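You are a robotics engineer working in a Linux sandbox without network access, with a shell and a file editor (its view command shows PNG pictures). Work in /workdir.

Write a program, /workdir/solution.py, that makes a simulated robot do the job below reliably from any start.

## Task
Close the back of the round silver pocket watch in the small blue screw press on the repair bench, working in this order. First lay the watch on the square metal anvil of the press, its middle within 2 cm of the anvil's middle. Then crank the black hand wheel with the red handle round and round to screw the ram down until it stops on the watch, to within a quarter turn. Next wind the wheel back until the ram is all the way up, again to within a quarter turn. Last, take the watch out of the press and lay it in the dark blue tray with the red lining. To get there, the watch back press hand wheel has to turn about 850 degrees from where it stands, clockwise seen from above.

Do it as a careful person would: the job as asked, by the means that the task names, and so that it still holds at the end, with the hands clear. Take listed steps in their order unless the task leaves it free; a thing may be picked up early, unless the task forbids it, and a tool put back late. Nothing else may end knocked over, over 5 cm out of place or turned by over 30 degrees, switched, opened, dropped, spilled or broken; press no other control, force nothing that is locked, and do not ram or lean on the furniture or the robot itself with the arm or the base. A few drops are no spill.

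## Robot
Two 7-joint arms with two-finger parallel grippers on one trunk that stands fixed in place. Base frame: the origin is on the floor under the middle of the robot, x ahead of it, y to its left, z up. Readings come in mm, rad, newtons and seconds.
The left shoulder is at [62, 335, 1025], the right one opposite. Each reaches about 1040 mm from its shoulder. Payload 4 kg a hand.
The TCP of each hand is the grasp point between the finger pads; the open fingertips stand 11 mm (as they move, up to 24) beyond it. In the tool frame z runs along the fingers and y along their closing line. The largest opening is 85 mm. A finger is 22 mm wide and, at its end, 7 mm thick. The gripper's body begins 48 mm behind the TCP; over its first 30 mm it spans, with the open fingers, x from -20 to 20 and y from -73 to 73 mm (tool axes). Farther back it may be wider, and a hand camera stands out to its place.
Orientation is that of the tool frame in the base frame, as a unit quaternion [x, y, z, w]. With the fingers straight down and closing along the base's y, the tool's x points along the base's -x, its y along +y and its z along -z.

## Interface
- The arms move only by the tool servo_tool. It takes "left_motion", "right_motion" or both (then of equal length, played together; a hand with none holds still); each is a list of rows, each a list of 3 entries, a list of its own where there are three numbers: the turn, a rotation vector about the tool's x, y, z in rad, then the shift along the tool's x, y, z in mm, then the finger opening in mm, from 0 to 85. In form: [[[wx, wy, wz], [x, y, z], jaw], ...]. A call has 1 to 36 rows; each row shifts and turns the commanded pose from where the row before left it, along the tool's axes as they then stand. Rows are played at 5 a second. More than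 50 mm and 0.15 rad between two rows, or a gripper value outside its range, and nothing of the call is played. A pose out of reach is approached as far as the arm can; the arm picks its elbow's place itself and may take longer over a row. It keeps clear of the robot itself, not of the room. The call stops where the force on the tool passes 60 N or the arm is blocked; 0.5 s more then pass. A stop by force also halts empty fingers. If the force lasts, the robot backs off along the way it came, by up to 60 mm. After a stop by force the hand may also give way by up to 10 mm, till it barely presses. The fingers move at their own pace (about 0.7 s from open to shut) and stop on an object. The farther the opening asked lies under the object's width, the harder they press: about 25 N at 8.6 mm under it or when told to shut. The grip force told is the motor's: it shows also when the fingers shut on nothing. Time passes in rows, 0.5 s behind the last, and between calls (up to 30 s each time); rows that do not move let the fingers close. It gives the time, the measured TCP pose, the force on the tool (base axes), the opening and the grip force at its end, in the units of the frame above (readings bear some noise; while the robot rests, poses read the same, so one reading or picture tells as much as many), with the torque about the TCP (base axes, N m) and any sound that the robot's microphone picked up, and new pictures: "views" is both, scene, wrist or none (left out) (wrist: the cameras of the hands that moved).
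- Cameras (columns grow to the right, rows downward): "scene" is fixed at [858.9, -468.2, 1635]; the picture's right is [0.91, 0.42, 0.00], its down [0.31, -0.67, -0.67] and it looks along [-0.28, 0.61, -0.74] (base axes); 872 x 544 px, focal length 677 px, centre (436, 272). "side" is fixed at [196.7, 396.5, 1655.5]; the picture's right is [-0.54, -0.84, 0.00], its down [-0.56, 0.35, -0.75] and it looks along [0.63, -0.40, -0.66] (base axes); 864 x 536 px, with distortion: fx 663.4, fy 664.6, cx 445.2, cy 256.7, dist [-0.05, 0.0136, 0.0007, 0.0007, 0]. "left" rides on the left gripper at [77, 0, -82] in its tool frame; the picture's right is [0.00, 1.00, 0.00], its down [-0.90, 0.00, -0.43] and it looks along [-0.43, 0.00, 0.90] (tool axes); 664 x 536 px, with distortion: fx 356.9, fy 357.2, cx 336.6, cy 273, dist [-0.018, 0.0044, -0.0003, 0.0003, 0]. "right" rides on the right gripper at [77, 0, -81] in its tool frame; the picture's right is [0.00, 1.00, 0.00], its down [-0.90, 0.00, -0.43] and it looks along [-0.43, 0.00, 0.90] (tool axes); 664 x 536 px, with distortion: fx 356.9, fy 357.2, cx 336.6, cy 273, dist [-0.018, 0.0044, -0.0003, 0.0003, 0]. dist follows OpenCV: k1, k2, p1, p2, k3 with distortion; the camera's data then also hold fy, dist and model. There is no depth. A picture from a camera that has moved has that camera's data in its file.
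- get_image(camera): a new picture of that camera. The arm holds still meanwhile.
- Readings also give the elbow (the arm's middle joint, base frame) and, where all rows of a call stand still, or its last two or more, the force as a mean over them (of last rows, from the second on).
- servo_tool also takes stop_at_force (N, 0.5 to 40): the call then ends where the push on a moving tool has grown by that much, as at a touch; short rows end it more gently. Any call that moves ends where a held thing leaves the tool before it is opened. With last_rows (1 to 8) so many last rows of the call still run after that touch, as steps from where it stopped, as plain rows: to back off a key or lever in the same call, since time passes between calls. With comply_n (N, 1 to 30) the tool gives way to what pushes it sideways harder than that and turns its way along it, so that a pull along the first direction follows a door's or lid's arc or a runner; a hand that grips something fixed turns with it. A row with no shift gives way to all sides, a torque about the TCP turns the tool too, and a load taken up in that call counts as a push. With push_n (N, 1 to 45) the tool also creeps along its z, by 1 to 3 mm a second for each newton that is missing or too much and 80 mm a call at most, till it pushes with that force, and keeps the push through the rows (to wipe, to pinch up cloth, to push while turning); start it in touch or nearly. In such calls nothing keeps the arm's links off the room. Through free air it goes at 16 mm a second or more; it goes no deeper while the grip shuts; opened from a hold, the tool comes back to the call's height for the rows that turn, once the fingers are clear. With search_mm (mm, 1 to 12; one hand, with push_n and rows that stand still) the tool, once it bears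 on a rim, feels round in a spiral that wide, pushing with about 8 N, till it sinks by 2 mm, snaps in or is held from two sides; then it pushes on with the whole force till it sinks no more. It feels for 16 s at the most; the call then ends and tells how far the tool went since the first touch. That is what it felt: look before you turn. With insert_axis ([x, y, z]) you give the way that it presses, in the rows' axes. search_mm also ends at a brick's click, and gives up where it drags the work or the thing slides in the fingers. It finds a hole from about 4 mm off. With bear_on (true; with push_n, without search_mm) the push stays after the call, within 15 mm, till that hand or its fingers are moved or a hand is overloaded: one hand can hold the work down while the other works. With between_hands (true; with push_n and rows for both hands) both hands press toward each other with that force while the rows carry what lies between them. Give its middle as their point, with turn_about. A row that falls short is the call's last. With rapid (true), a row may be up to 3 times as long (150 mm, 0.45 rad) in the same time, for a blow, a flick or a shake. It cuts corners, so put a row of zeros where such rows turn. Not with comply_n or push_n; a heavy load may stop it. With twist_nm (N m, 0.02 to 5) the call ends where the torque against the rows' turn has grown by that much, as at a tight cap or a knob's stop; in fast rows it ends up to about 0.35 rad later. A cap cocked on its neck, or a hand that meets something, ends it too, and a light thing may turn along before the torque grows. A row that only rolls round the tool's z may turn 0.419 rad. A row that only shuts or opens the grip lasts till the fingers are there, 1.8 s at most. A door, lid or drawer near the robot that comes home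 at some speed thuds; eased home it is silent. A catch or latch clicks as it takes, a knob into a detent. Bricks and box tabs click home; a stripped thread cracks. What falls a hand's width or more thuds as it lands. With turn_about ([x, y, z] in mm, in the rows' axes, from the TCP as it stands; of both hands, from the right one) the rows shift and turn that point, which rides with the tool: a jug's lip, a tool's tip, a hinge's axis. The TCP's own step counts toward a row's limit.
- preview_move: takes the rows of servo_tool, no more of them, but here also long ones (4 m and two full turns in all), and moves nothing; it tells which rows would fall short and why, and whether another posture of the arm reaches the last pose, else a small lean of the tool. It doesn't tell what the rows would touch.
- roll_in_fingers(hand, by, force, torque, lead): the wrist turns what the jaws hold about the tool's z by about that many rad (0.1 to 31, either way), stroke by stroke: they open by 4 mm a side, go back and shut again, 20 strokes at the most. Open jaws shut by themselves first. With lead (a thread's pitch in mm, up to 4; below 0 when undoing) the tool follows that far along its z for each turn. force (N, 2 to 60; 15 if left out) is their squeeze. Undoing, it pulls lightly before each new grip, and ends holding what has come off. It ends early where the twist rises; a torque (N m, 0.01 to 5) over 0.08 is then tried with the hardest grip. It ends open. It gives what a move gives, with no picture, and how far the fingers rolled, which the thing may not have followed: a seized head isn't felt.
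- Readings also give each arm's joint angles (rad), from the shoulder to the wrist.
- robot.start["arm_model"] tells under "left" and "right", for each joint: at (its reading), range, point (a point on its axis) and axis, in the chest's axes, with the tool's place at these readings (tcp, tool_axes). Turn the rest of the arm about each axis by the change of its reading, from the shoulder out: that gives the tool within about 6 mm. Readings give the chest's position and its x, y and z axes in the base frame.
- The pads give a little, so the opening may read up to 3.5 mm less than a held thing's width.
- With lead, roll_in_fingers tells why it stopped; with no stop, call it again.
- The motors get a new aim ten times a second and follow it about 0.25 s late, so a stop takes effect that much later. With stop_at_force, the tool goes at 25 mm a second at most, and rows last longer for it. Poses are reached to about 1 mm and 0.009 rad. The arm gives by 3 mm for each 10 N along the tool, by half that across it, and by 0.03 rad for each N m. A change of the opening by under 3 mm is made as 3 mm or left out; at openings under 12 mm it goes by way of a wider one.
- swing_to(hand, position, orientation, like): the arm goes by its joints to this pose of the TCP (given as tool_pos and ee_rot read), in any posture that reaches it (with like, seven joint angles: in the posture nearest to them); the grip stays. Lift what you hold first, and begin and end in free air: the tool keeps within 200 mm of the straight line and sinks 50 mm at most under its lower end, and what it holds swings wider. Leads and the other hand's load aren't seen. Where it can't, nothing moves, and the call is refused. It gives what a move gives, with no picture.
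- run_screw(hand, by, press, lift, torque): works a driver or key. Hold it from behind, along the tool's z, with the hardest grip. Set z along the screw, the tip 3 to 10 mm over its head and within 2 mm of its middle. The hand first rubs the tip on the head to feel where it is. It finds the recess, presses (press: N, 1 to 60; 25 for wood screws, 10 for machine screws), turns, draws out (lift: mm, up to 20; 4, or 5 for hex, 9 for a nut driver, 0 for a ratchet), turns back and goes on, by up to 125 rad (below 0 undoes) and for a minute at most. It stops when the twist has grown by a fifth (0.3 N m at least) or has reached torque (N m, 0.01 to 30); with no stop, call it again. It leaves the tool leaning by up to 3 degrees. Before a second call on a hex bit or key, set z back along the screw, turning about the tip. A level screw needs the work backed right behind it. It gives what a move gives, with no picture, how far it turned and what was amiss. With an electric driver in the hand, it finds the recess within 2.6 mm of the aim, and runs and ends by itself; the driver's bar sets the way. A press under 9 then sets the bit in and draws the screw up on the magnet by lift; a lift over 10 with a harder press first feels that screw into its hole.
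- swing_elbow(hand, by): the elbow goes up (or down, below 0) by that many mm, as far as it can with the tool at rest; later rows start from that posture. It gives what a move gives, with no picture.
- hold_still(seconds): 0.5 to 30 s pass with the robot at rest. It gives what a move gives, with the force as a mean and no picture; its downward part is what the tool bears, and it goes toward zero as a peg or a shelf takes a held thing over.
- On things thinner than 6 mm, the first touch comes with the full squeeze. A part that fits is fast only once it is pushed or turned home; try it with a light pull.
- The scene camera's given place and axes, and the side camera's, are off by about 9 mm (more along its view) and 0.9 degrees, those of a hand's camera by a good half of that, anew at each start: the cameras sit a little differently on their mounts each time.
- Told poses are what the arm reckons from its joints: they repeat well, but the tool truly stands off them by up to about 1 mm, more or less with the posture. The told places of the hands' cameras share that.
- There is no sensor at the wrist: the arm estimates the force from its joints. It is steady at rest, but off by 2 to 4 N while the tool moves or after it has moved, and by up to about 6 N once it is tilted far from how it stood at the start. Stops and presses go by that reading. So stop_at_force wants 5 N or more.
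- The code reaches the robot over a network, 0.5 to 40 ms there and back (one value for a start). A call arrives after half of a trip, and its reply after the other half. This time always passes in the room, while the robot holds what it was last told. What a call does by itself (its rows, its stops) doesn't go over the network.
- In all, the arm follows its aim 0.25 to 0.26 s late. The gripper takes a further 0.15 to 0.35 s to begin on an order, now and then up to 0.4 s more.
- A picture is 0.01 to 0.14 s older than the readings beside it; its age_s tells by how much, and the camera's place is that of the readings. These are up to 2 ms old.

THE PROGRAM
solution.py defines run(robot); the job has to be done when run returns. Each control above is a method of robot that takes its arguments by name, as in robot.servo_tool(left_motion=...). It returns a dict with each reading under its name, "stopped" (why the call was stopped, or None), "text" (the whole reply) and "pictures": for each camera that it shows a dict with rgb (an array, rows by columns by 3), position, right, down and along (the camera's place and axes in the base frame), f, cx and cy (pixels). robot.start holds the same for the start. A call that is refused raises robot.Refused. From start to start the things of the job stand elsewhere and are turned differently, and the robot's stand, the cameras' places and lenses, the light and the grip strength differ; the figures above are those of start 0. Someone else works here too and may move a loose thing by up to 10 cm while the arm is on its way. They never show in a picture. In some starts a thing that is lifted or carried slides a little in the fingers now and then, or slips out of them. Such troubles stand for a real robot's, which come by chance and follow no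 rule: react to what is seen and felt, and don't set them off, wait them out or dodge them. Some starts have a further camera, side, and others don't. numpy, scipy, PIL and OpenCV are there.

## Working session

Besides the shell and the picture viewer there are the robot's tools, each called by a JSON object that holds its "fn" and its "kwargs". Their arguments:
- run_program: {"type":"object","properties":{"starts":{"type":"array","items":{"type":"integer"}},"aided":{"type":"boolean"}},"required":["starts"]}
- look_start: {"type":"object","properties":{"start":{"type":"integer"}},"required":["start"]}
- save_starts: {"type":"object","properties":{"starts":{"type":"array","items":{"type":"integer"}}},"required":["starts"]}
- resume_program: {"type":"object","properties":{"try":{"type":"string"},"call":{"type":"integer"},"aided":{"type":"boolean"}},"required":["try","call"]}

Start 0 reads:
time: 0.0
left_tool_pos: [335.7, 169.5, 1182.7]
left_ee_rot: [0.0, 1.0, 0.0, 0.0]
left_contact_force: [0.0, 0.0, 0.0]
left_moment: [0.0, 0.0, 0.0]
left_finger_gap: 85.2
left_grasp_force: 0.1
left_joint angles: [0.469, 0.021, -0.054, 1.4, 0.002, 1.719, 2.618]
left_elbow: [69.9, 330.9, 1444.9]
right_tool_pos: [366.8, -83.4, 1183.1]
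right_ee_rot: [0.0, 1.0, 0.0, 0.0]
right_contact_force: [0.0, 0.0, 0.0]
right_moment: [0.0, 0.0, 0.0]
right_finger_gap: 85.2
right_grasp_force: 0.1
right_joint angles: [0.646, 0.202, -0.038, 1.19, 0.009, 1.747, 2.461]
right_elbow: [130.9, -284.0, 1437.2]
chest position: [-0.0, 0.0, 1024.9]
chest axes: [[1.0, 0.0, 0.0], [0.0, 1.0, 0.0], [0.0, 0.0, 1.0]]
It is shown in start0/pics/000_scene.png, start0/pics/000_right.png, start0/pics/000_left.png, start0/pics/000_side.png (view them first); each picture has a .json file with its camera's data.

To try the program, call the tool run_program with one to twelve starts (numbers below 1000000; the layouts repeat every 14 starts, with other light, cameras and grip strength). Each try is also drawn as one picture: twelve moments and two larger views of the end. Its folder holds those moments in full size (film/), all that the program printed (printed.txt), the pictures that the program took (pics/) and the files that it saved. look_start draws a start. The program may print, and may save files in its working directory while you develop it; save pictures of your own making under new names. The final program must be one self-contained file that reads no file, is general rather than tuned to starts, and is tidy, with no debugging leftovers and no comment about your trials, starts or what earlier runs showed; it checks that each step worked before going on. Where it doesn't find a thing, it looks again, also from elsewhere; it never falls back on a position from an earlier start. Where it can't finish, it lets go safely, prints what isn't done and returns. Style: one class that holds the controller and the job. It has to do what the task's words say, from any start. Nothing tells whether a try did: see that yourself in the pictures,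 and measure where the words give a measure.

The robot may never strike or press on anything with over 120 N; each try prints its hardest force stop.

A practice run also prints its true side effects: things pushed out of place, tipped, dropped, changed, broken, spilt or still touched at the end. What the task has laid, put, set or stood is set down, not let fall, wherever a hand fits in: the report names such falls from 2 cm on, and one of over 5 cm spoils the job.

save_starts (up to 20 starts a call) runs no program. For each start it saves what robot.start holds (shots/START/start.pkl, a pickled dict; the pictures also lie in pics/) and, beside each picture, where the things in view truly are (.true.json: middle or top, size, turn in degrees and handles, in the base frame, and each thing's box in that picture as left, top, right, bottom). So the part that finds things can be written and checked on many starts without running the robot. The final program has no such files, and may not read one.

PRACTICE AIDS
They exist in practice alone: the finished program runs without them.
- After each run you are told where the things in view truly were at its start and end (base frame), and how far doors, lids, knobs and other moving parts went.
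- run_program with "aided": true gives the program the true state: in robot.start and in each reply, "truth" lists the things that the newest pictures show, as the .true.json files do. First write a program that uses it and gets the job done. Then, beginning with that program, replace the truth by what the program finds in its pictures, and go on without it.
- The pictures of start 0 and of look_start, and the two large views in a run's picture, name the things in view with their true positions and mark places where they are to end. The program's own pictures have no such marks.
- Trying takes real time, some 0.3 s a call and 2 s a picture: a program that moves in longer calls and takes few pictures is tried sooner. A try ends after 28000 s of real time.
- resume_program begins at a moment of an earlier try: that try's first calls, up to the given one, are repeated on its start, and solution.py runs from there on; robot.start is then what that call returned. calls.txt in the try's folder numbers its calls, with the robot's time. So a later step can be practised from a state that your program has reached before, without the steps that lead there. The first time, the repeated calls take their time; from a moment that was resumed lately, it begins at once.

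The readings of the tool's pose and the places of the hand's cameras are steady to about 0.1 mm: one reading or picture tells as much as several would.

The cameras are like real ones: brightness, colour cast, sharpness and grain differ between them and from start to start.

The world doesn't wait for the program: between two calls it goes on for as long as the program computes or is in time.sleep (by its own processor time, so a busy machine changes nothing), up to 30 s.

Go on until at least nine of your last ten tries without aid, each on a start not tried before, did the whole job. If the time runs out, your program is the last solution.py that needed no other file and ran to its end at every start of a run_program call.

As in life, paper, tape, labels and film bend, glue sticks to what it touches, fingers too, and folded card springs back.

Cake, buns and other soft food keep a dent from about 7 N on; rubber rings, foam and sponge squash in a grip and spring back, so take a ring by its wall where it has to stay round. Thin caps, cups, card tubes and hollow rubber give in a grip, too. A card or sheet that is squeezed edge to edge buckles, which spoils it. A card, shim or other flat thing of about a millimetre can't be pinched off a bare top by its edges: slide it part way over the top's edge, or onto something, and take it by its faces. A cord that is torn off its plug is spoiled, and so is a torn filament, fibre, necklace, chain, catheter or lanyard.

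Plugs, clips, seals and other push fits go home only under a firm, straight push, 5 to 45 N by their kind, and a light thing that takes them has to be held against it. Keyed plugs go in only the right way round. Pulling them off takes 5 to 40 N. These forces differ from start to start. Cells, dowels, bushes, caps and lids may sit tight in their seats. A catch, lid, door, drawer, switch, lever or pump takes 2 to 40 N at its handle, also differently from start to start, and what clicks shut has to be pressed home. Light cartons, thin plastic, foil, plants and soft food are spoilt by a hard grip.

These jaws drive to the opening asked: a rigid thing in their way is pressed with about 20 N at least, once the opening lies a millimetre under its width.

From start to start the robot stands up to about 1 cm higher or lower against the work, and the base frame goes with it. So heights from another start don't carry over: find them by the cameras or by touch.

```bash
cd /workdir; ls -laR . | head -50; cat start0/pics/*.json; nproc; python3 -c "import cv2,scipy,numpy;print(cv2.__version__,scipy.__version__,numpy.__version__)"
```

```text
.:
total 16
drwxr-xr-x  4 agent agent 4096 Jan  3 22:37 .
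drwxr-xr-x 22 root  root  4096 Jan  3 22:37 ..
drwxr-xr-x  2 agent agent 4096 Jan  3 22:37 pics
drwxr-xr-x  3 agent agent 4096 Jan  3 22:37 start0

./pics:
total 8
drwxr-xr-x 2 agent agent 4096 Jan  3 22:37 .
drwxr-xr-x 4 agent agent 4096 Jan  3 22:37 ..

./start0:
total 12
drwxr-xr-x 3 agent agent 4096 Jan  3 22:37 .
drwxr-xr-x 4 agent agent 4096 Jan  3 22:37 ..
drwxr-xr-x 2 agent agent 4096 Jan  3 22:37 pics

./start0/pics:
total 2356
drwxr-xr-x 2 agent agent   4096 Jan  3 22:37 .
drwxr-xr-x 3 agent agent   4096 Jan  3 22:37 ..
-rw-r--r-- 1 agent agent    265 Jan  1  1970 000_left.json
-rw-r--r-- 1 agent agent 488713 Jan  1  1970 000_left.png
-rw-r--r-- 1 agent agent    269 Jan  1  1970 000_right.json
-rw-r--r-- 1 agent agent 517397 Jan  1  1970 000_right.png
-rw-r--r-- 1 agent agent    196 Jan  1  1970 000_scene.json
-rw-r--r-- 1 agent agent 631779 Jan  1  1970 000_scene.png
-rw-r--r-- 1 agent agent    273 Jan  1  1970 000_side.json
-rw-r--r-- 1 agent agent 739258 Jan  1  1970 000_side.png
{"position": [257.5, 170.4, 1264.4], "right": [-0.0, 1.0, 0.0001], "down": [0.9022, 0.0, 0.4315], "along": [0.4315, 0.0001, -0.9022], "f": 356.9, "cx": 336.6, "cy": 273.0, "fy": 357.2, "dist": [-0.018, 0.0044, -0.0003, 0.0003, 0], "model": "radial", "age_s": 0.105}{"position": [291.3, -83.6, 1264.4], "right": [-0.0006, 1.0, 0.0005], "down": [0.902, 0.0003, 0.4318], "along": [0.4318, 0.0008, -0.902], "f": 356.9, "cx": 336.6, "cy": 273.0, "fy": 357.2, "dist": [-0.018, 0.0044, -0.0003, 0.0003, 0], "model": "radial", "age_s": 0.122}{"position": [858.9, -468.2, 1635.0], "right": [0.9095, 0.4158, 0.0], "down": [0.3071, -0.6716, -0.6743], "along": [-0.2804, 0.6132, -0.7385], "f": 677.3, "cx": 436.0, "cy": 272.0, "age_s": 0.121}{"position": [196.7, 396.5, 1655.5], "right": [-0.5369, -0.8437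, 0.0], "down": [-0.5565, 0.3541, -0.7516], "along": [0.6341, -0.4035, -0.6596], "f": 663.4, "cx": 445.2, "cy": 256.7, "fy": 664.6, "dist": [-0.05, 0.0136, 0.0007, 0.0007, 0], "model": "radial", "age_s": 0.121}2
4.12.0 1.16.1 2.3.5
```

View /workdir/start0/pics/000_scene.png

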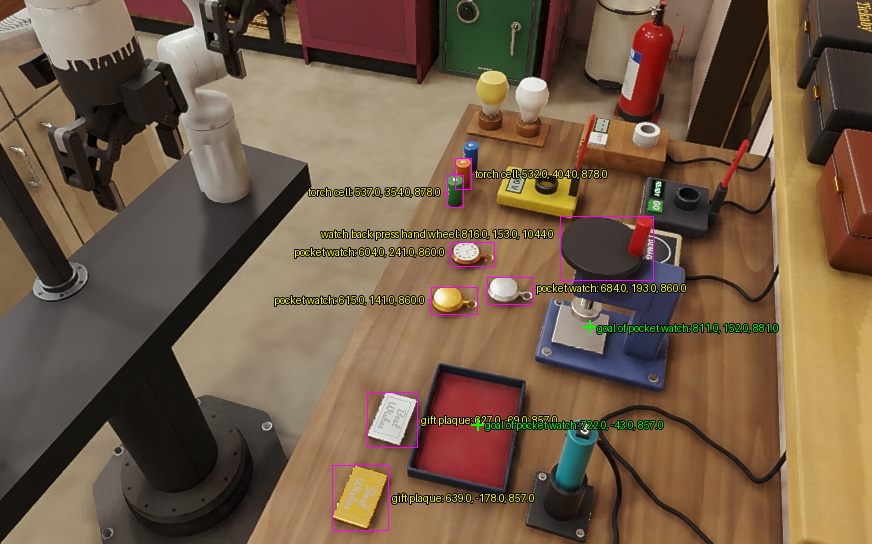

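View /workdir/start0/pics/000_right.png

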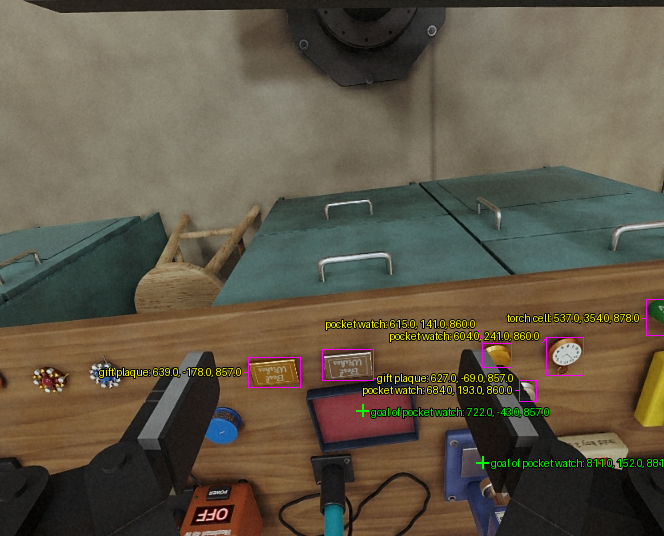

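View /workdir/start0/pics/000_left.png

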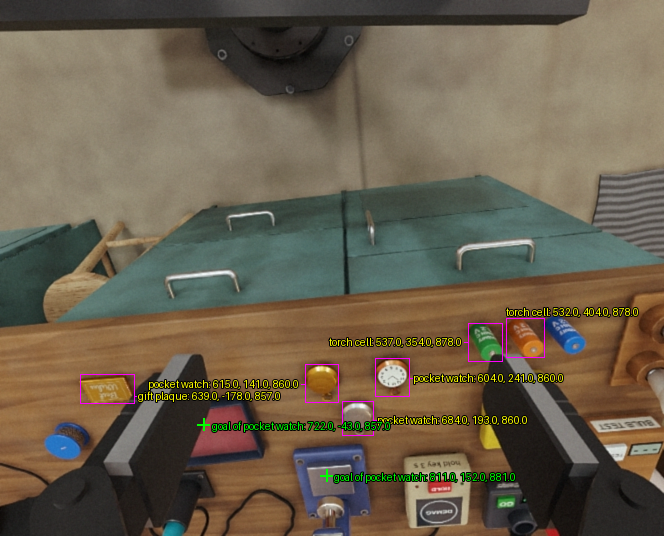

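View /workdir/start0/pics/000_side.png

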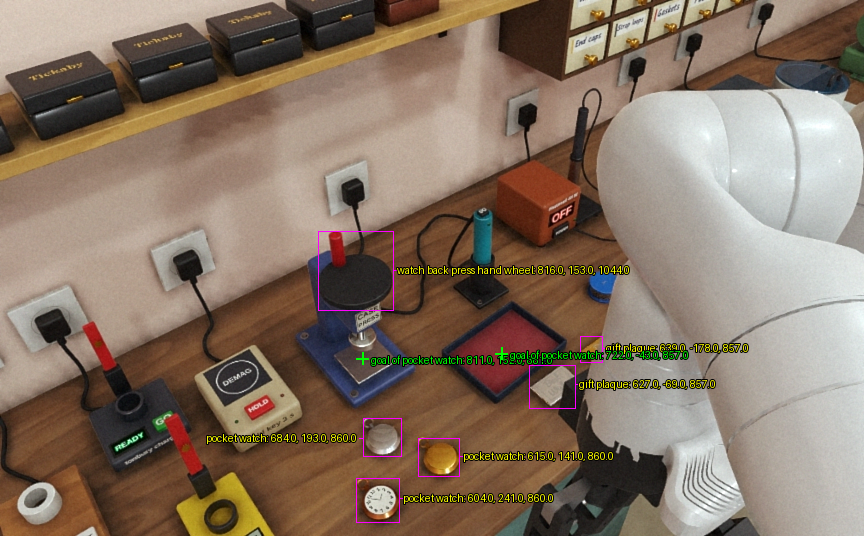

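{"fn": "save_starts", "kwargs": {"starts": [0,1,2,3,4,5,6,7,8,9,10,11,12,13,14,15,16,17,18,19]}}

```text
shots/0: start.pkl, pics/000_scene.true.json, pics/000_right.true.json, pics/000_left.true.json, pics/000_side.true.json
shots/1: start.pkl, pics/000_scene.true.json, pics/000_right.true.json, pics/000_left.true.json, pics/000_side.true.json
shots/2: start.pkl, pics/000_scene.true.json, pics/000_right.true.json, pics/000_left.true.json, pics/000_side.true.json
shots/3: start.pkl, pics/000_scene.true.json, pics/000_right.true.json, pics/000_left.true.json, pics/000_side.true.json
shots/4: start.pkl, pics/000_scene.true.json, pics/000_right.true.json, pics/000_left.true.json, pics/000_side.true.json
shots/5: start.pkl, pics/000_scene.true.json, pics/000_right.true.json, pics/000_left.true.json, pics/000_side.true.json
shots/6: start.pkl, pics/000_scene.true.json, pics/000_right.true.json, pics/000_left.true.json, pics/000_side.true.json
shots/7: start.pkl, pics/000_scene.true.json, pics/000_right.true.json, pics/000_left.true.json, pics/000_side.true.json
shots/8: start.pkl, pics/000_scene.true.json, pics/000_right.true.json, pics/000_left.true.json, pics/000_side.true.json
shots/9: start.pkl, pics/000_scene.true.json, pics/000_right.true.json, pics/000_left.true.json, pics/000_side.true.json
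shots/10: start.pkl, pics/000_scene.true.json, pics/000_right.true.json, pics/000_left.true.json, pics/000_side.true.json
shots/11: start.pkl, pics/000_scene.true.json, pics/000_right.true.json, pics/000_left.true.json, pics/000_side.true.json
shots/12: start.pkl, pics/000_scene.true.json, pics/000_right.true.json, pics/000_left.true.json, pics/000_side.true.json
shots/13: start.pkl, pics/000_scene.true.json, pics/000_right.true.json, pics/000_left.true.json, pics/000_side.true.json
shots/14: start.pkl, pics/000_scene.true.json, pics/000_right.true.json, pics/000_left.true.json, pics/000_side.true.json
shots/15: start.pkl, pics/000_scene.true.json, pics/000_right.true.json, pics/000_left.true.json, pics/000_side.true.json
shots/16: start.pkl, pics/000_scene.true.json, pics/000_right.true.json, pics/000_left.true.json, pics/000_side.true.json
shots/17: start.pkl, pics/000_scene.true.json, pics/000_right.true.json, pics/000_left.true.json, pics/000_side.true.json
shots/18: start.pkl, pics/000_scene.true.json, pics/000_right.true.json, pics/000_left.true.json, pics/000_side.true.json
shots/19: start.pkl, pics/000_scene.true.json, pics/000_right.true.json, pics/000_left.true.json, pics/000_side.true.json
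```

```bash
cd /workdir; ls shots/0 shots/0/pics; cat shots/0/pics/000_scene.true.json; echo; python3 -c "
import pickle
d=pickle.load(open('shots/0/start.pkl','rb'))
for k,v in d.items():
    if k=='pictures':
        for c,p in v.items(): print(c,{a:(b if a!='rgb' else b.shape) for a,b in p.items()})
    else: print(k,repr(v))
"
```

```text
shots/0:
pics
start.pkl

shots/0/pics:
000_left.json
000_left.png
000_left.true.json
000_right.json
000_right.png
000_right.true.json
000_scene.json
000_scene.png
000_scene.true.json
000_side.json
000_side.png
000_side.true.json
{"time_s": 0.0, "things": [{"name": "pocket watch", "centre": [684.0, 193.0, 860.0], "size": [48.0, 47.0, 13.0], "yaw": -84.0, "tilt": 0, "foot_top_z": [853.0, 866.0], "box": [487, 277, 532, 304]}, {"name": "watch press anvil", "top": [811.0, 152.0, 881.0], "size": [60.0, 60.0], "yaw": -84.0}, {"name": "watch back press hand wheel", "centre": [816.0, 153.0, 1044.0], "handles": [[850.0, 157.0, 1073.0]], "moves": "turns", "axis": [0.0, 0.0, -1.0], "pivot": [811.0, 152.0, 1035.0], "now": 180.0, "shut_open": [0.0, 1300.0], "box": [560, 216, 653, 280]}, {"name": "finished repairs tray", "top": [722.0, -43.0, 857.0], "size": [148.0, 108.0], "yaw": 100.0}, {"name": "torch cell", "centre": [537.0, 354.0, 878.0], "size": [26.0, 26.0, 50.0], "yaw": -84.0, "tilt": 0, "foot_top_z": [853.0, 903.0], "box": [447, 175, 463, 207]}, {"name": "gift plaque", "centre": [627.0, -69.0, 857.0], "size": [70.0, 45.0, 8.0], "yaw": -84.0, "tilt": 0, "foot_top_z": [853.0, 861.0], "box": [367, 392, 417, 447]}, {"name": "pocket watch", "centre": [604.0, 241.0, 860.0], "size": [48.0, 47.0, 13.0], "yaw": -79.0, "tilt": 0, "foot_top_z": [853.0, 866.0], "box": [451, 242, 494, 266]}, {"name": "pocket watch", "centre": [615.0, 141.0, 860.0],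 "size": [48.0, 47.0, 13.0], "yaw": -79.0, "tilt": 0, "foot_top_z": [853.0, 866.0], "box": [431, 287, 477, 314]}, {"name": "torch cell", "centre": [532.0, 404.0, 878.0], "size": [26.0, 26.0, 50.0], "yaw": -84.0, "tilt": 0, "foot_top_z": [853.0, 903.0], "box": [455, 158, 471, 189]}, {"name": "gift plaque", "centre": [639.0, -178.0, 857.0], "size": [70.0, 45.0, 8.0], "yaw": -84.0, "tilt": 0, "foot_top_z": [853.0, 861.0], "box": [332, 465, 388, 530]}]}
stopped None
text 'time: 0.0\nleft_tool_pos: [335.7, 169.5, 1182.7]\nleft_ee_rot: [0.0, 1.0, 0.0, 0.0]\nleft_contact_force: [0.0, 0.0, 0.0]\nleft_moment: [0.0, 0.0, 0.0]\nleft_finger_gap: 85.2\nleft_grasp_force: 0.1\nleft_joint angles: [0.469, 0.021, -0.054, 1.4, 0.002, 1.719, 2.618]\nleft_elbow: [69.9, 330.9, 1444.9]\nright_tool_pos: [366.8, -83.4, 1183.1]\nright_ee_rot: [0.0, 1.0, 0.0, 0.0]\nright_contact_force: [0.0, 0.0, 0.0]\nright_moment: [0.0, 0.0, 0.0]\nright_finger_gap: 85.2\nright_grasp_force: 0.1\nright_joint angles: [0.646, 0.202, -0.038, 1.19, 0.009, 1.747, 2.461]\nright_elbow: [130.9, -284.0, 1437.2]\nchest position: [-0.0, 0.0, 1024.9]\nchest axes: [[1.0, 0.0, 0.0], [0.0, 1.0, 0.0], [0.0, 0.0, 1.0]]'
time 0.0
left_tool_pos [335.7, 169.5, 1182.7]
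left_ee_rot [0.0, 1.0, 0.0, 0.0]
left_contact_force [0.0, 0.0, 0.0]
left_moment [0.0, 0.0, 0.0]
left_finger_gap 85.2
left_grasp_force 0.1
left_joint angles [0.469, 0.021, -0.054, 1.4, 0.002, 1.719, 2.618]
left_elbow [69.9, 330.9, 1444.9]
right_tool_pos [366.8, -83.4, 1183.1]
right_ee_rot [0.0, 1.0, 0.0, 0.0]
right_contact_force [0.0, 0.0, 0.0]
right_moment [0.0, 0.0, 0.0]
right_finger_gap 85.2
right_grasp_force 0.1
right_joint angles [0.646, 0.202, -0.038, 1.19, 0.009, 1.747, 2.461]
right_elbow [130.9, -284.0, 1437.2]
chest position [-0.0, 0.0, 1024.9]
chest axes [[1.0, 0.0, 0.0], [0.0, 1.0, 0.0], [0.0, 0.0, 1.0]]
scene {'position': array([ 858.9, -468.2, 1635. ]), 'right': array([0.9095, 0.4158, 0.    ]), 'down': array([ 0.3071, -0.6716, -0.6743]), 'along': array([-0.2804,  0.6132, -0.7385]), 'f': 677.3, 'cx': 436.0, 'cy': 272.0, 'age_s': 0.121, 'rgb': (544, 872, 3)}
right {'position': array([ 291.3,  -83.6, 1264.4]), 'right': array([-6.e-04,  1.e+00,  5.e-04]), 'down': array([9.020e-01, 3.000e-04, 4.318e-01]), 'along': array([ 4.318e-01,  8.000e-04, -9.020e-01]), 'f': 356.9, 'cx': 336.6, 'cy': 273.0, 'fy': 357.2, 'dist': array([-0.018 ,  0.0044, -0.0003,  0.0003,  0.    ]), 'model': 'radial', 'age_s': 0.122, 'rgb': (536, 664, 3)}
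left {'position': array([ 257.5,  170.4, 1264.4]), 'right': array([-0.e+00,  1.e+00,  1.e-04]), 'down': array([0.9022, 0.    , 0.4315]), 'along': array([ 4.315e-01,  1.000e-04, -9.022e-01]), 'f': 356.9, 'cx': 336.6, 'cy': 273.0, 'fy': 357.2, 'dist': array([-0.018 ,  0.0044, -0.0003,  0.0003,  0.    ]), 'model': 'radial', 'age_s': 0.105, 'rgb': (536, 664, 3)}
side {'position': array([ 196.7,  396.5, 1655.5]), 'right': array([-0.5369, -0.8437,  0.    ]), 'down': array([-0.5565,  0.3541, -0.7516]), 'along': array([ 0.6341, -0.4035, -0.6596]), 'f': 663.4, 'cx': 445.2, 'cy': 256.7, 'fy': 664.6, 'dist': array([-0.05  ,  0.0136,  0.0007,  0.0007,  0.    ]), 'model': 'radial', 'age_s': 0.121, 'rgb': (536, 864, 3)}
arm_model {'left': {'at': [0.47002, 0.02094, -0.05463, 1.40045, 0.00105, 1.72002, 2.61782], 'range': [[-3.05433, 3.05433], [-2.19911, 2.19911], [-3.05433, 3.05433], [0.03491, 2.53073], [-3.05433, 3.05433], [-2.04204, 2.04204], [-3.05433, 3.05433]], 'point': [[60.0, 330.0, -128.4], [62.4, 334.8, 0.0], [69.2, 338.5, 210.3], [70.0, 331.0, 420.7], [245.2, 222.3, 451.7], [335.8, 169.7, 467.5], [335.7, 169.5, 300.1]], 'axis': [[0.0, 0.0, -1.0], [0.4528, 0.8916, 0.0], [0.0186, -0.0094, 0.9998], [0.5008, 0.8655, -0.0011], [0.856, -0.4951, 0.149], [0.5007, 0.8656, 0.0], [0.0003, -0.0002, -1.0]], 'slides': [False, False, False, False, False, False, False], 'tcp': [335.8, 169.5, 158.0], 'tool_axes': [[-1.0, 0.0006, -0.0003], [0.0006, 1.0, -0.0002], [0.0003, -0.0002, -1.0]]}, 'right': {'at': [0.64507, 0.20263, -0.0384, 1.19084, 0.00785, 1.74795, 2.46022], 'range': [[-3.05433, 3.05433], [-2.19911, 2.19911], [-3.05433, 3.05433], [0.03491, 2.53073], [-3.05433, 3.05433], [-2.04204, 2.04204], [-3.05433, 3.05433]], 'point': [[60.0, -330.0, -128.4], [63.2, -334.3, 0.0], [100.9, -313.9, 206.1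], [130.7, -283.5, 412.2], [286.0, -149.4, 449.1], [366.9, -83.6, 467.8], [366.9, -83.4, 300.3]], 'axis': [[0.0, 0.0, 1.0], [-0.6012, 0.7991, 0.0], [-0.1608, -0.121, -0.9796], [-0.6308, 0.7759, 0.0077], [-0.7646, -0.6198, -0.1766], [-0.6297, 0.7768, -0.0001], [-0.0004, -0.0002, 1.0]], 'slides': [False, False, False, False, False, False, False], 'tcp': [366.9, -83.4, 158.3], 'tool_axes': [[-1.0, 0.0002, -0.0004], [0.0002, 1.0, 0.0002], [0.0004, 0.0002, -1.0]]}}
```

```bash
cd /workdir; mkdir -p dev; cat > dev/mont.py <<'E'
import pickle,cv2,numpy as np,sys
def mont(ims,cols,name,scale=1):
    h=max(i.shape[0] for i in ims);w=max(i.shape[1] for i in ims)
    rows=(len(ims)+cols-1)//cols
    M=np.zeros((rows*h,cols*w,3),np.uint8)
    for k,i in enumerate(ims): M[k//cols*h:k//cols*h+i.shape[0],k%cols*w:k%cols*w+i.shape[1]]=i
    if scale!=1: M=cv2.resize(M,None,fx=scale,fy=scale,interpolation=cv2.INTER_AREA if scale<1 else cv2.INTER_CUBIC)
    cv2.imwrite(name,M[...,::-1])
if __name__=='__main__':
    for cam in ['scene']:
        ims=[]
        for s in range(16):
            d=pickle.load(open(f'shots/{s}/start.pkl','rb'))
            im=d['pictures'][cam]['rgb'].copy(); cv2.putText(im,str(s),(10,40),0,1.3,(0,255,0),3); ims.append(im)
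        for k in range(4): mont(ims[4*k:4*k+4],2,f'dev/m_{cam}{k}.png')
E
python3 dev/mont.py
```

```text
(no output)
```

View /workdir/dev/m_scene0.png

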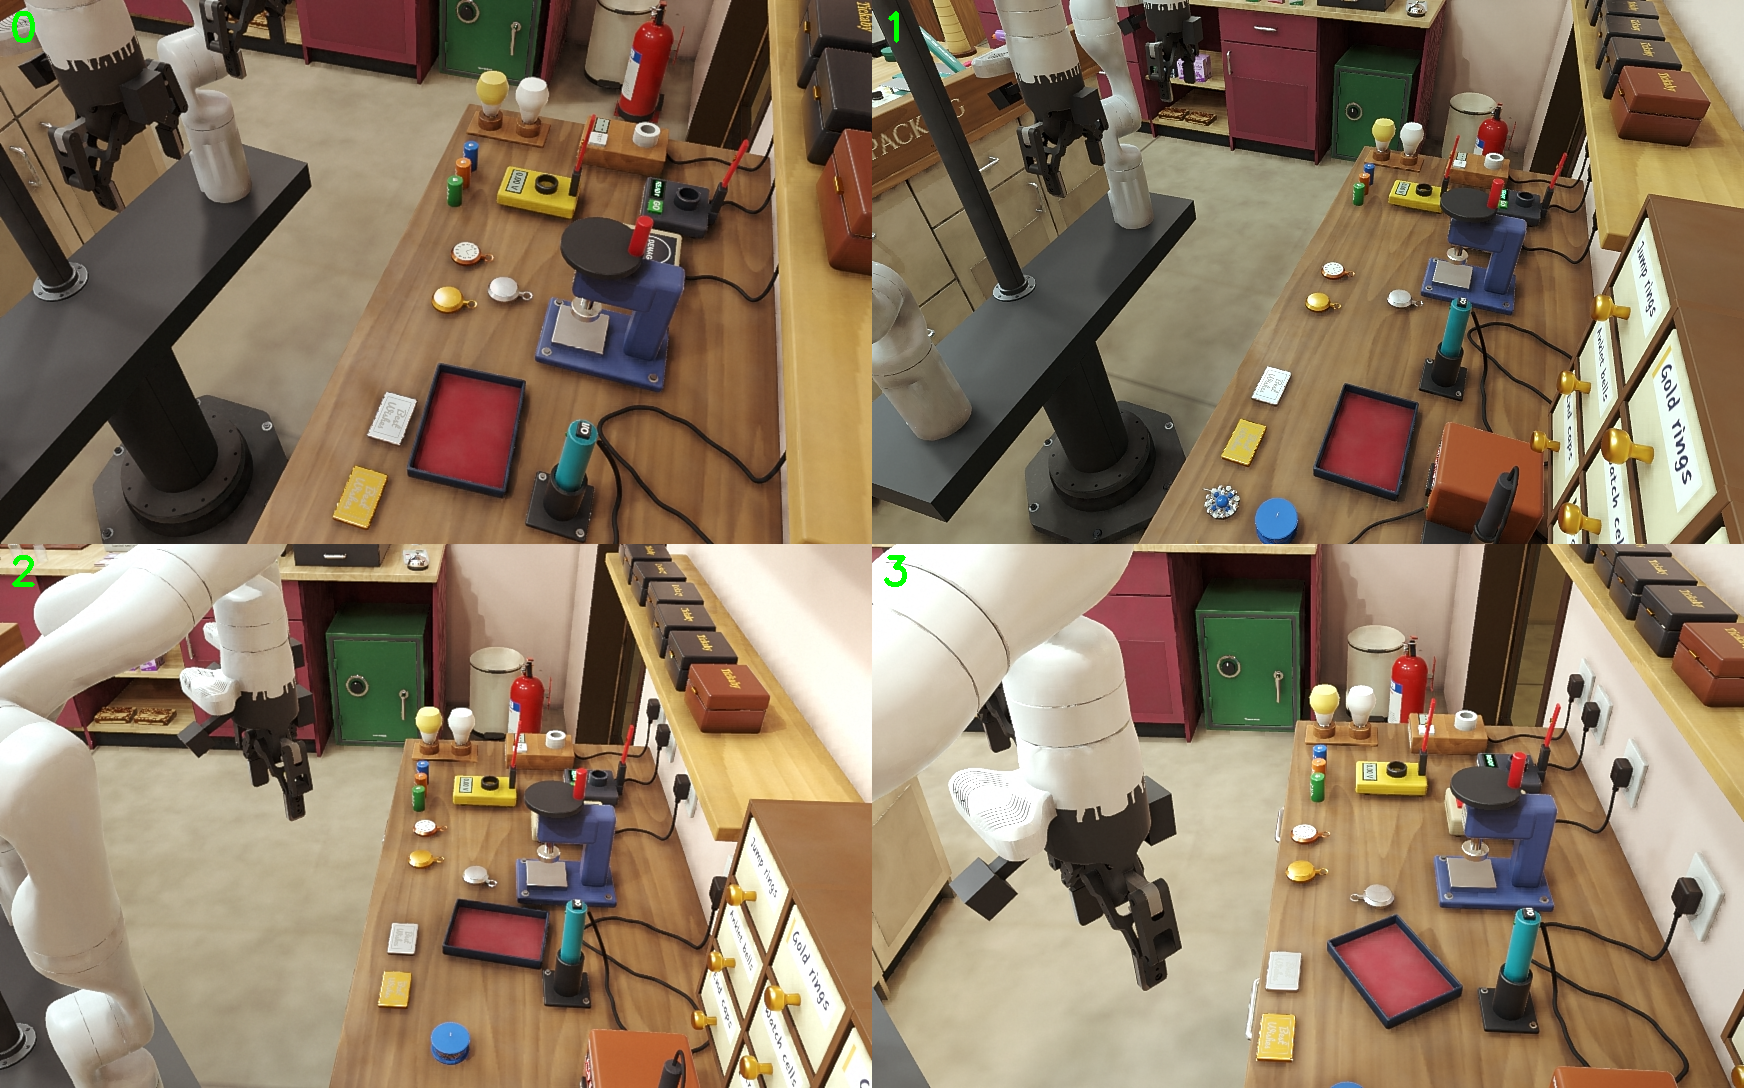

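View /workdir/dev/m_scene1.png

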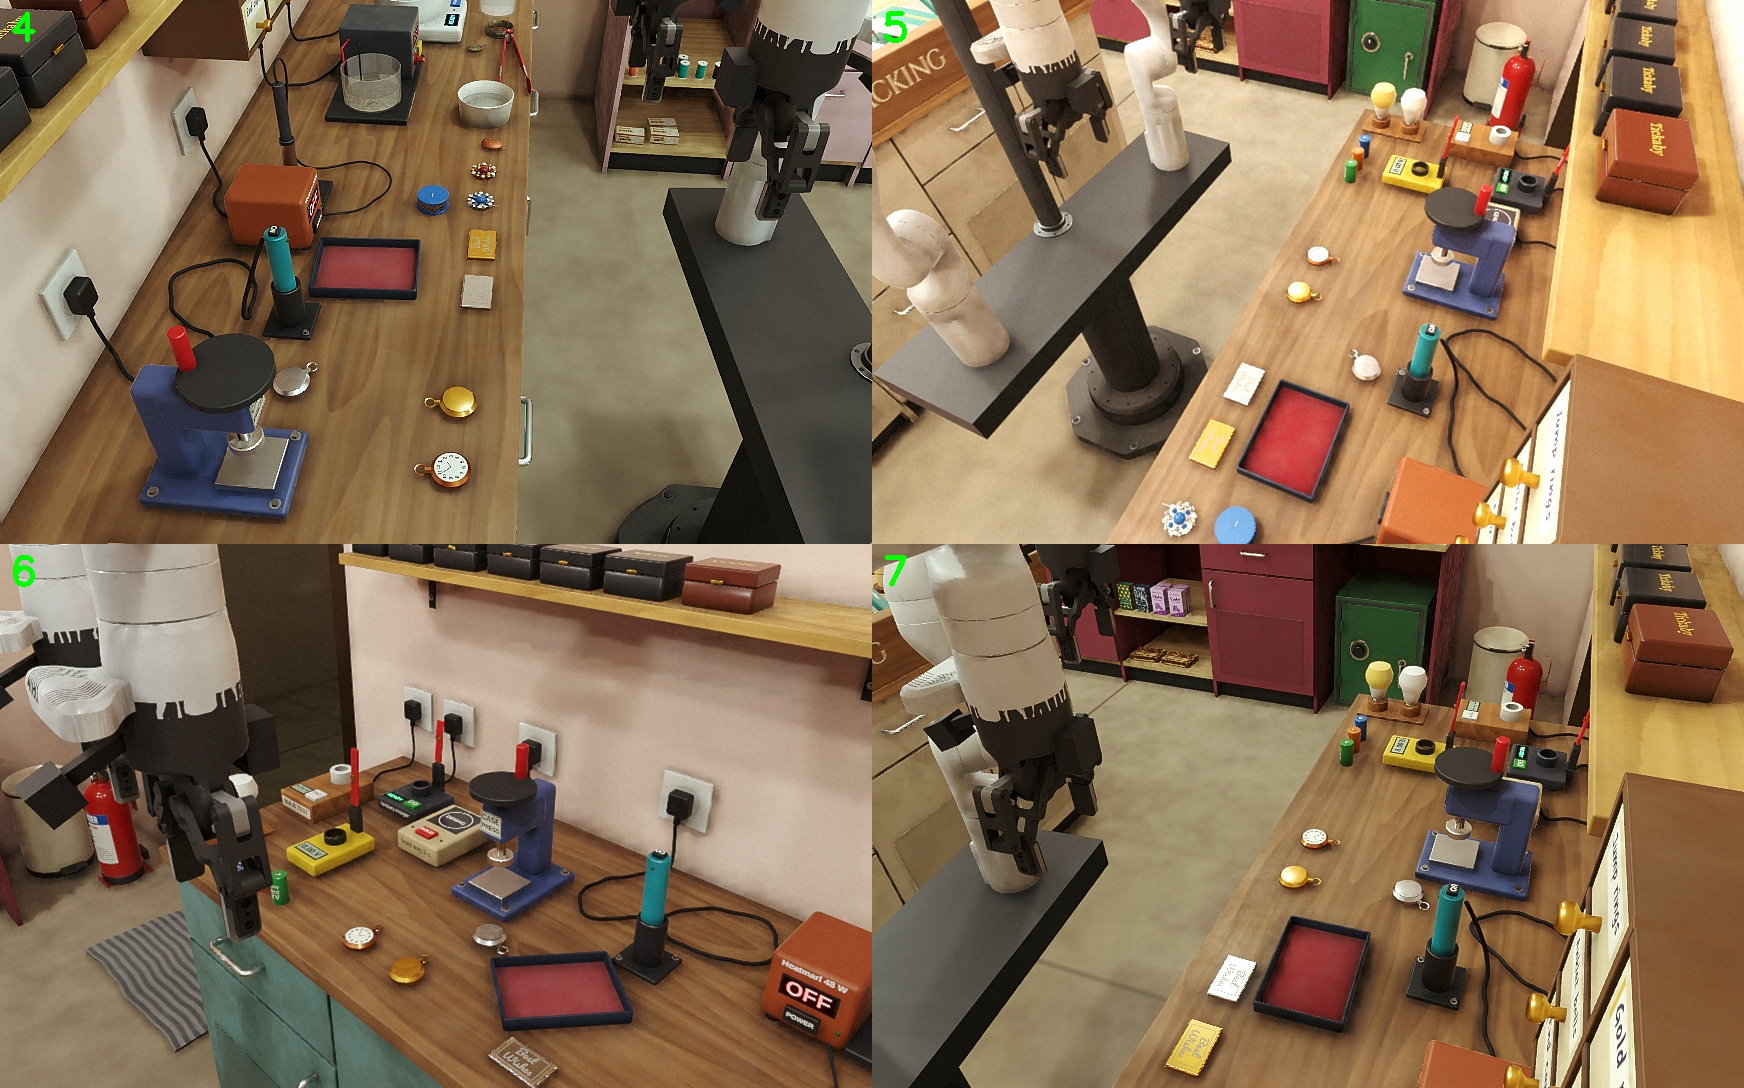

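View /workdir/dev/m_scene2.png

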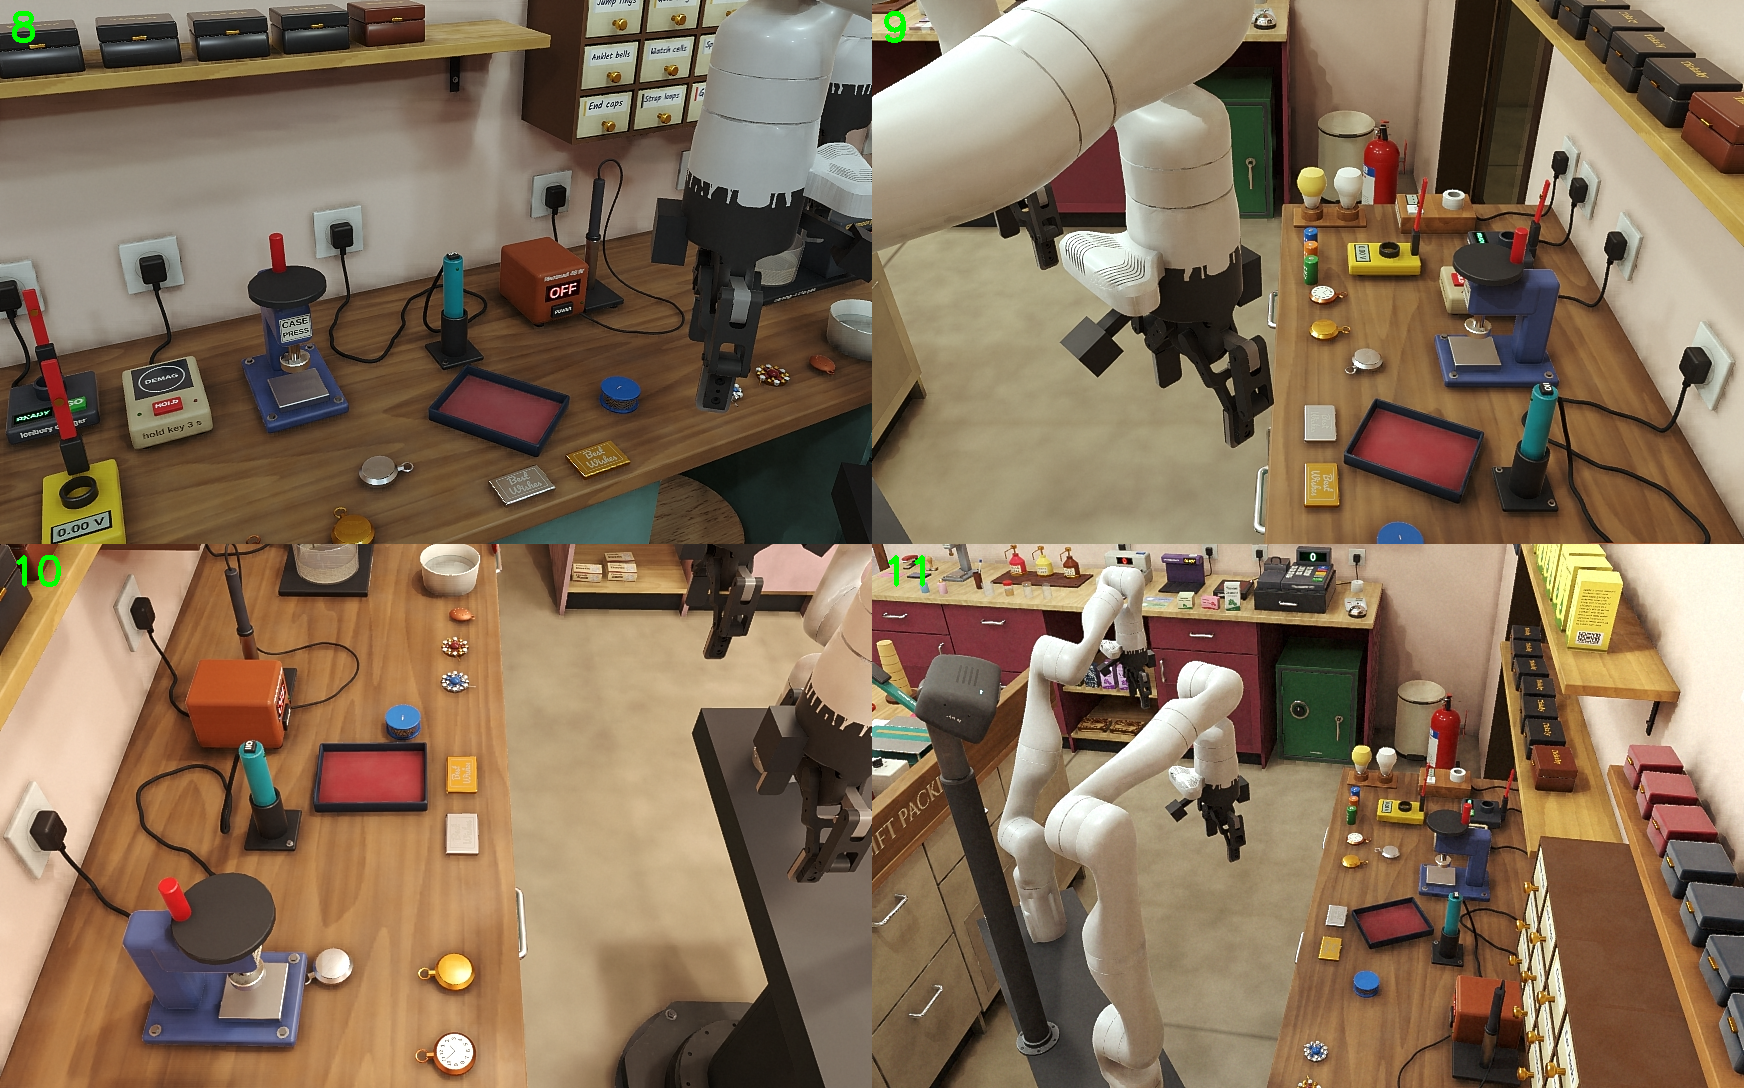

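View /workdir/dev/m_scene3.png

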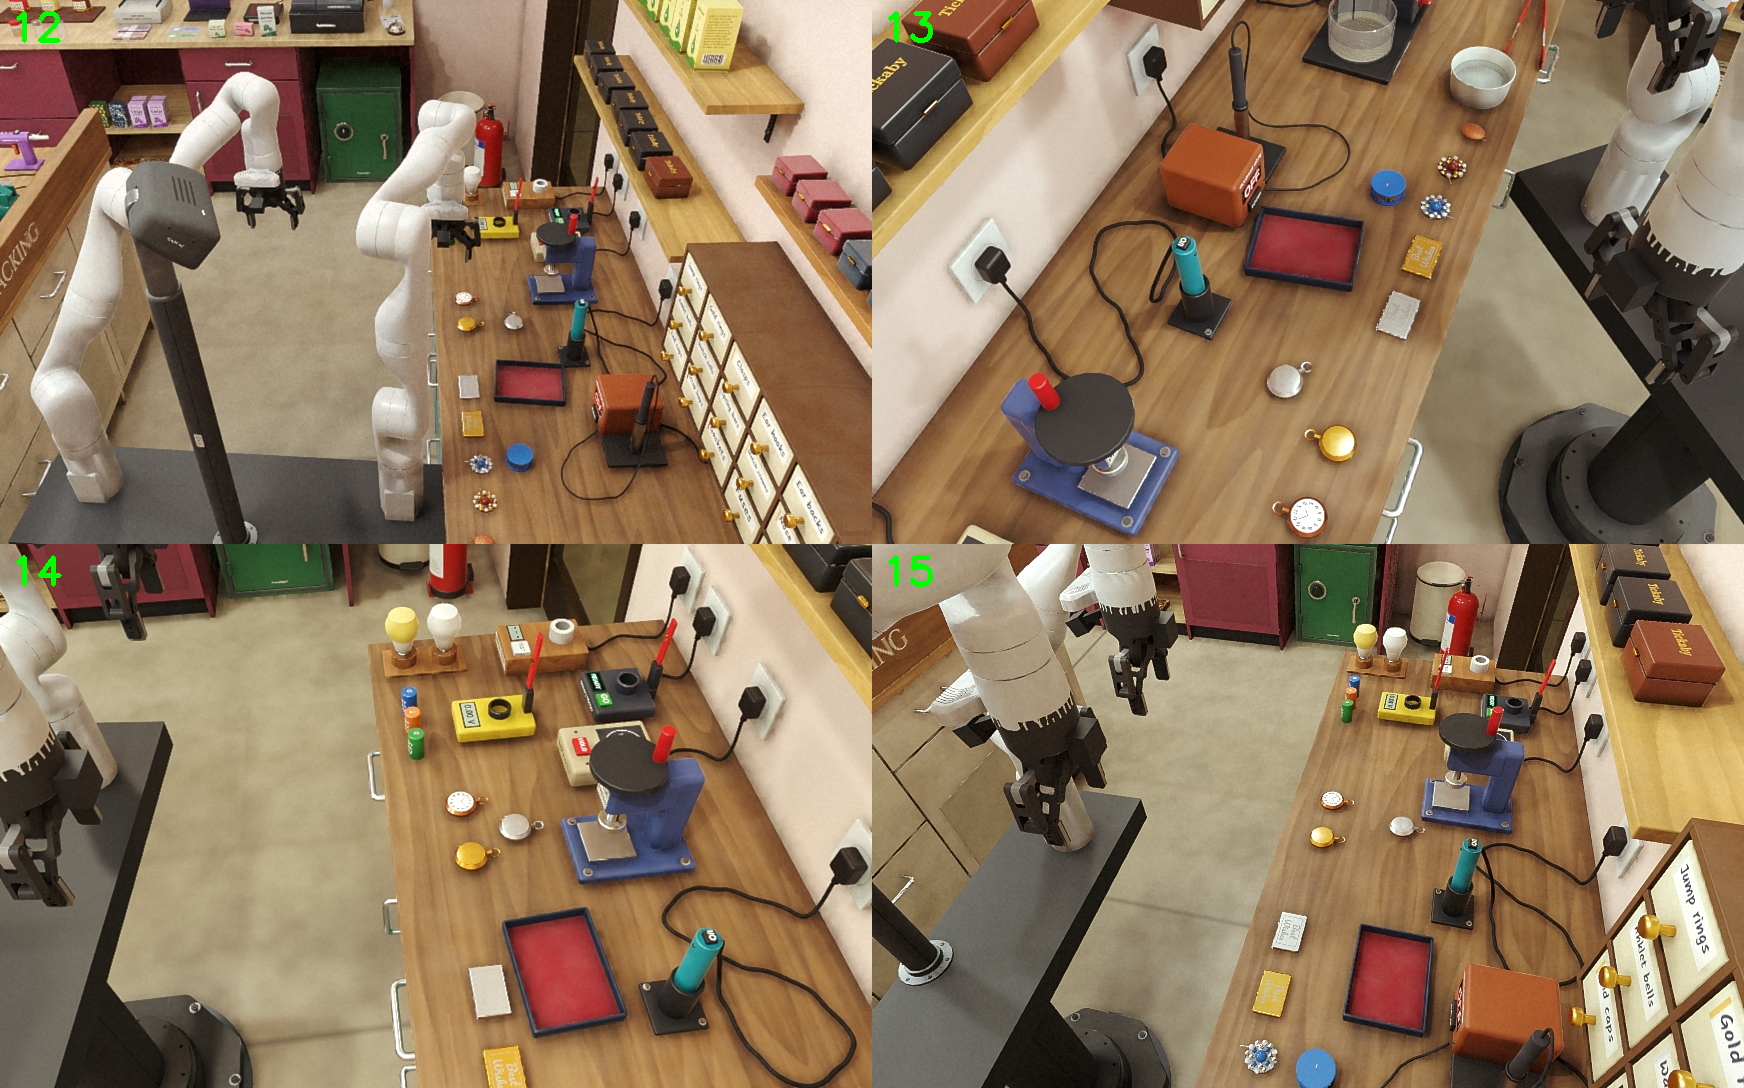

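```bash
cd /workdir; cat > dev/tr.py <<'E'
import json,glob,pickle
def truth(s):
    out=[]
    for f in sorted(glob.glob(f'/workdir/shots/{s}/pics/*.true.json')):
        for t in json.load(open(f))['things']:
            t=dict(t); t.pop('box',None)
            if t not in out: out.append(t)
    return out
if __name__=='__main__':
  for s in range(20):
    d=pickle.load(open(f'shots/{s}/start.pkl','rb'))
    print('---',s,list(d['pictures']),d['left_tool_pos'],d['right_tool_pos'],d['scene']['position'])
    for t in sorted(truth(s),key=lambda t:t['name']):
        n=t['name']
        if n=='pocket watch': print('   W',t['centre'],t['size'],t['yaw'],t['tilt'],t['foot_top_z'])
        elif 'anvil' in n or 'tray' in n: print('  ',n[-5:],t.get('top'),t['size'],t['yaw'])
        elif 'wheel' in n: print('   wheel',t['handles'],t['pivot'],t['now'],t['shut_open'],t['axis'])
E
python3 dev/tr.py
```

```text
Traceback (most recent call last):
  File "/workdir/dev/tr.py", line 12, in <module>
    print('---',s,list(d['pictures']),d['left_tool_pos'],d['right_tool_pos'],d['scene']['position'])
                                                                             ~^^^^^^^^^
KeyError: 'scene'
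```

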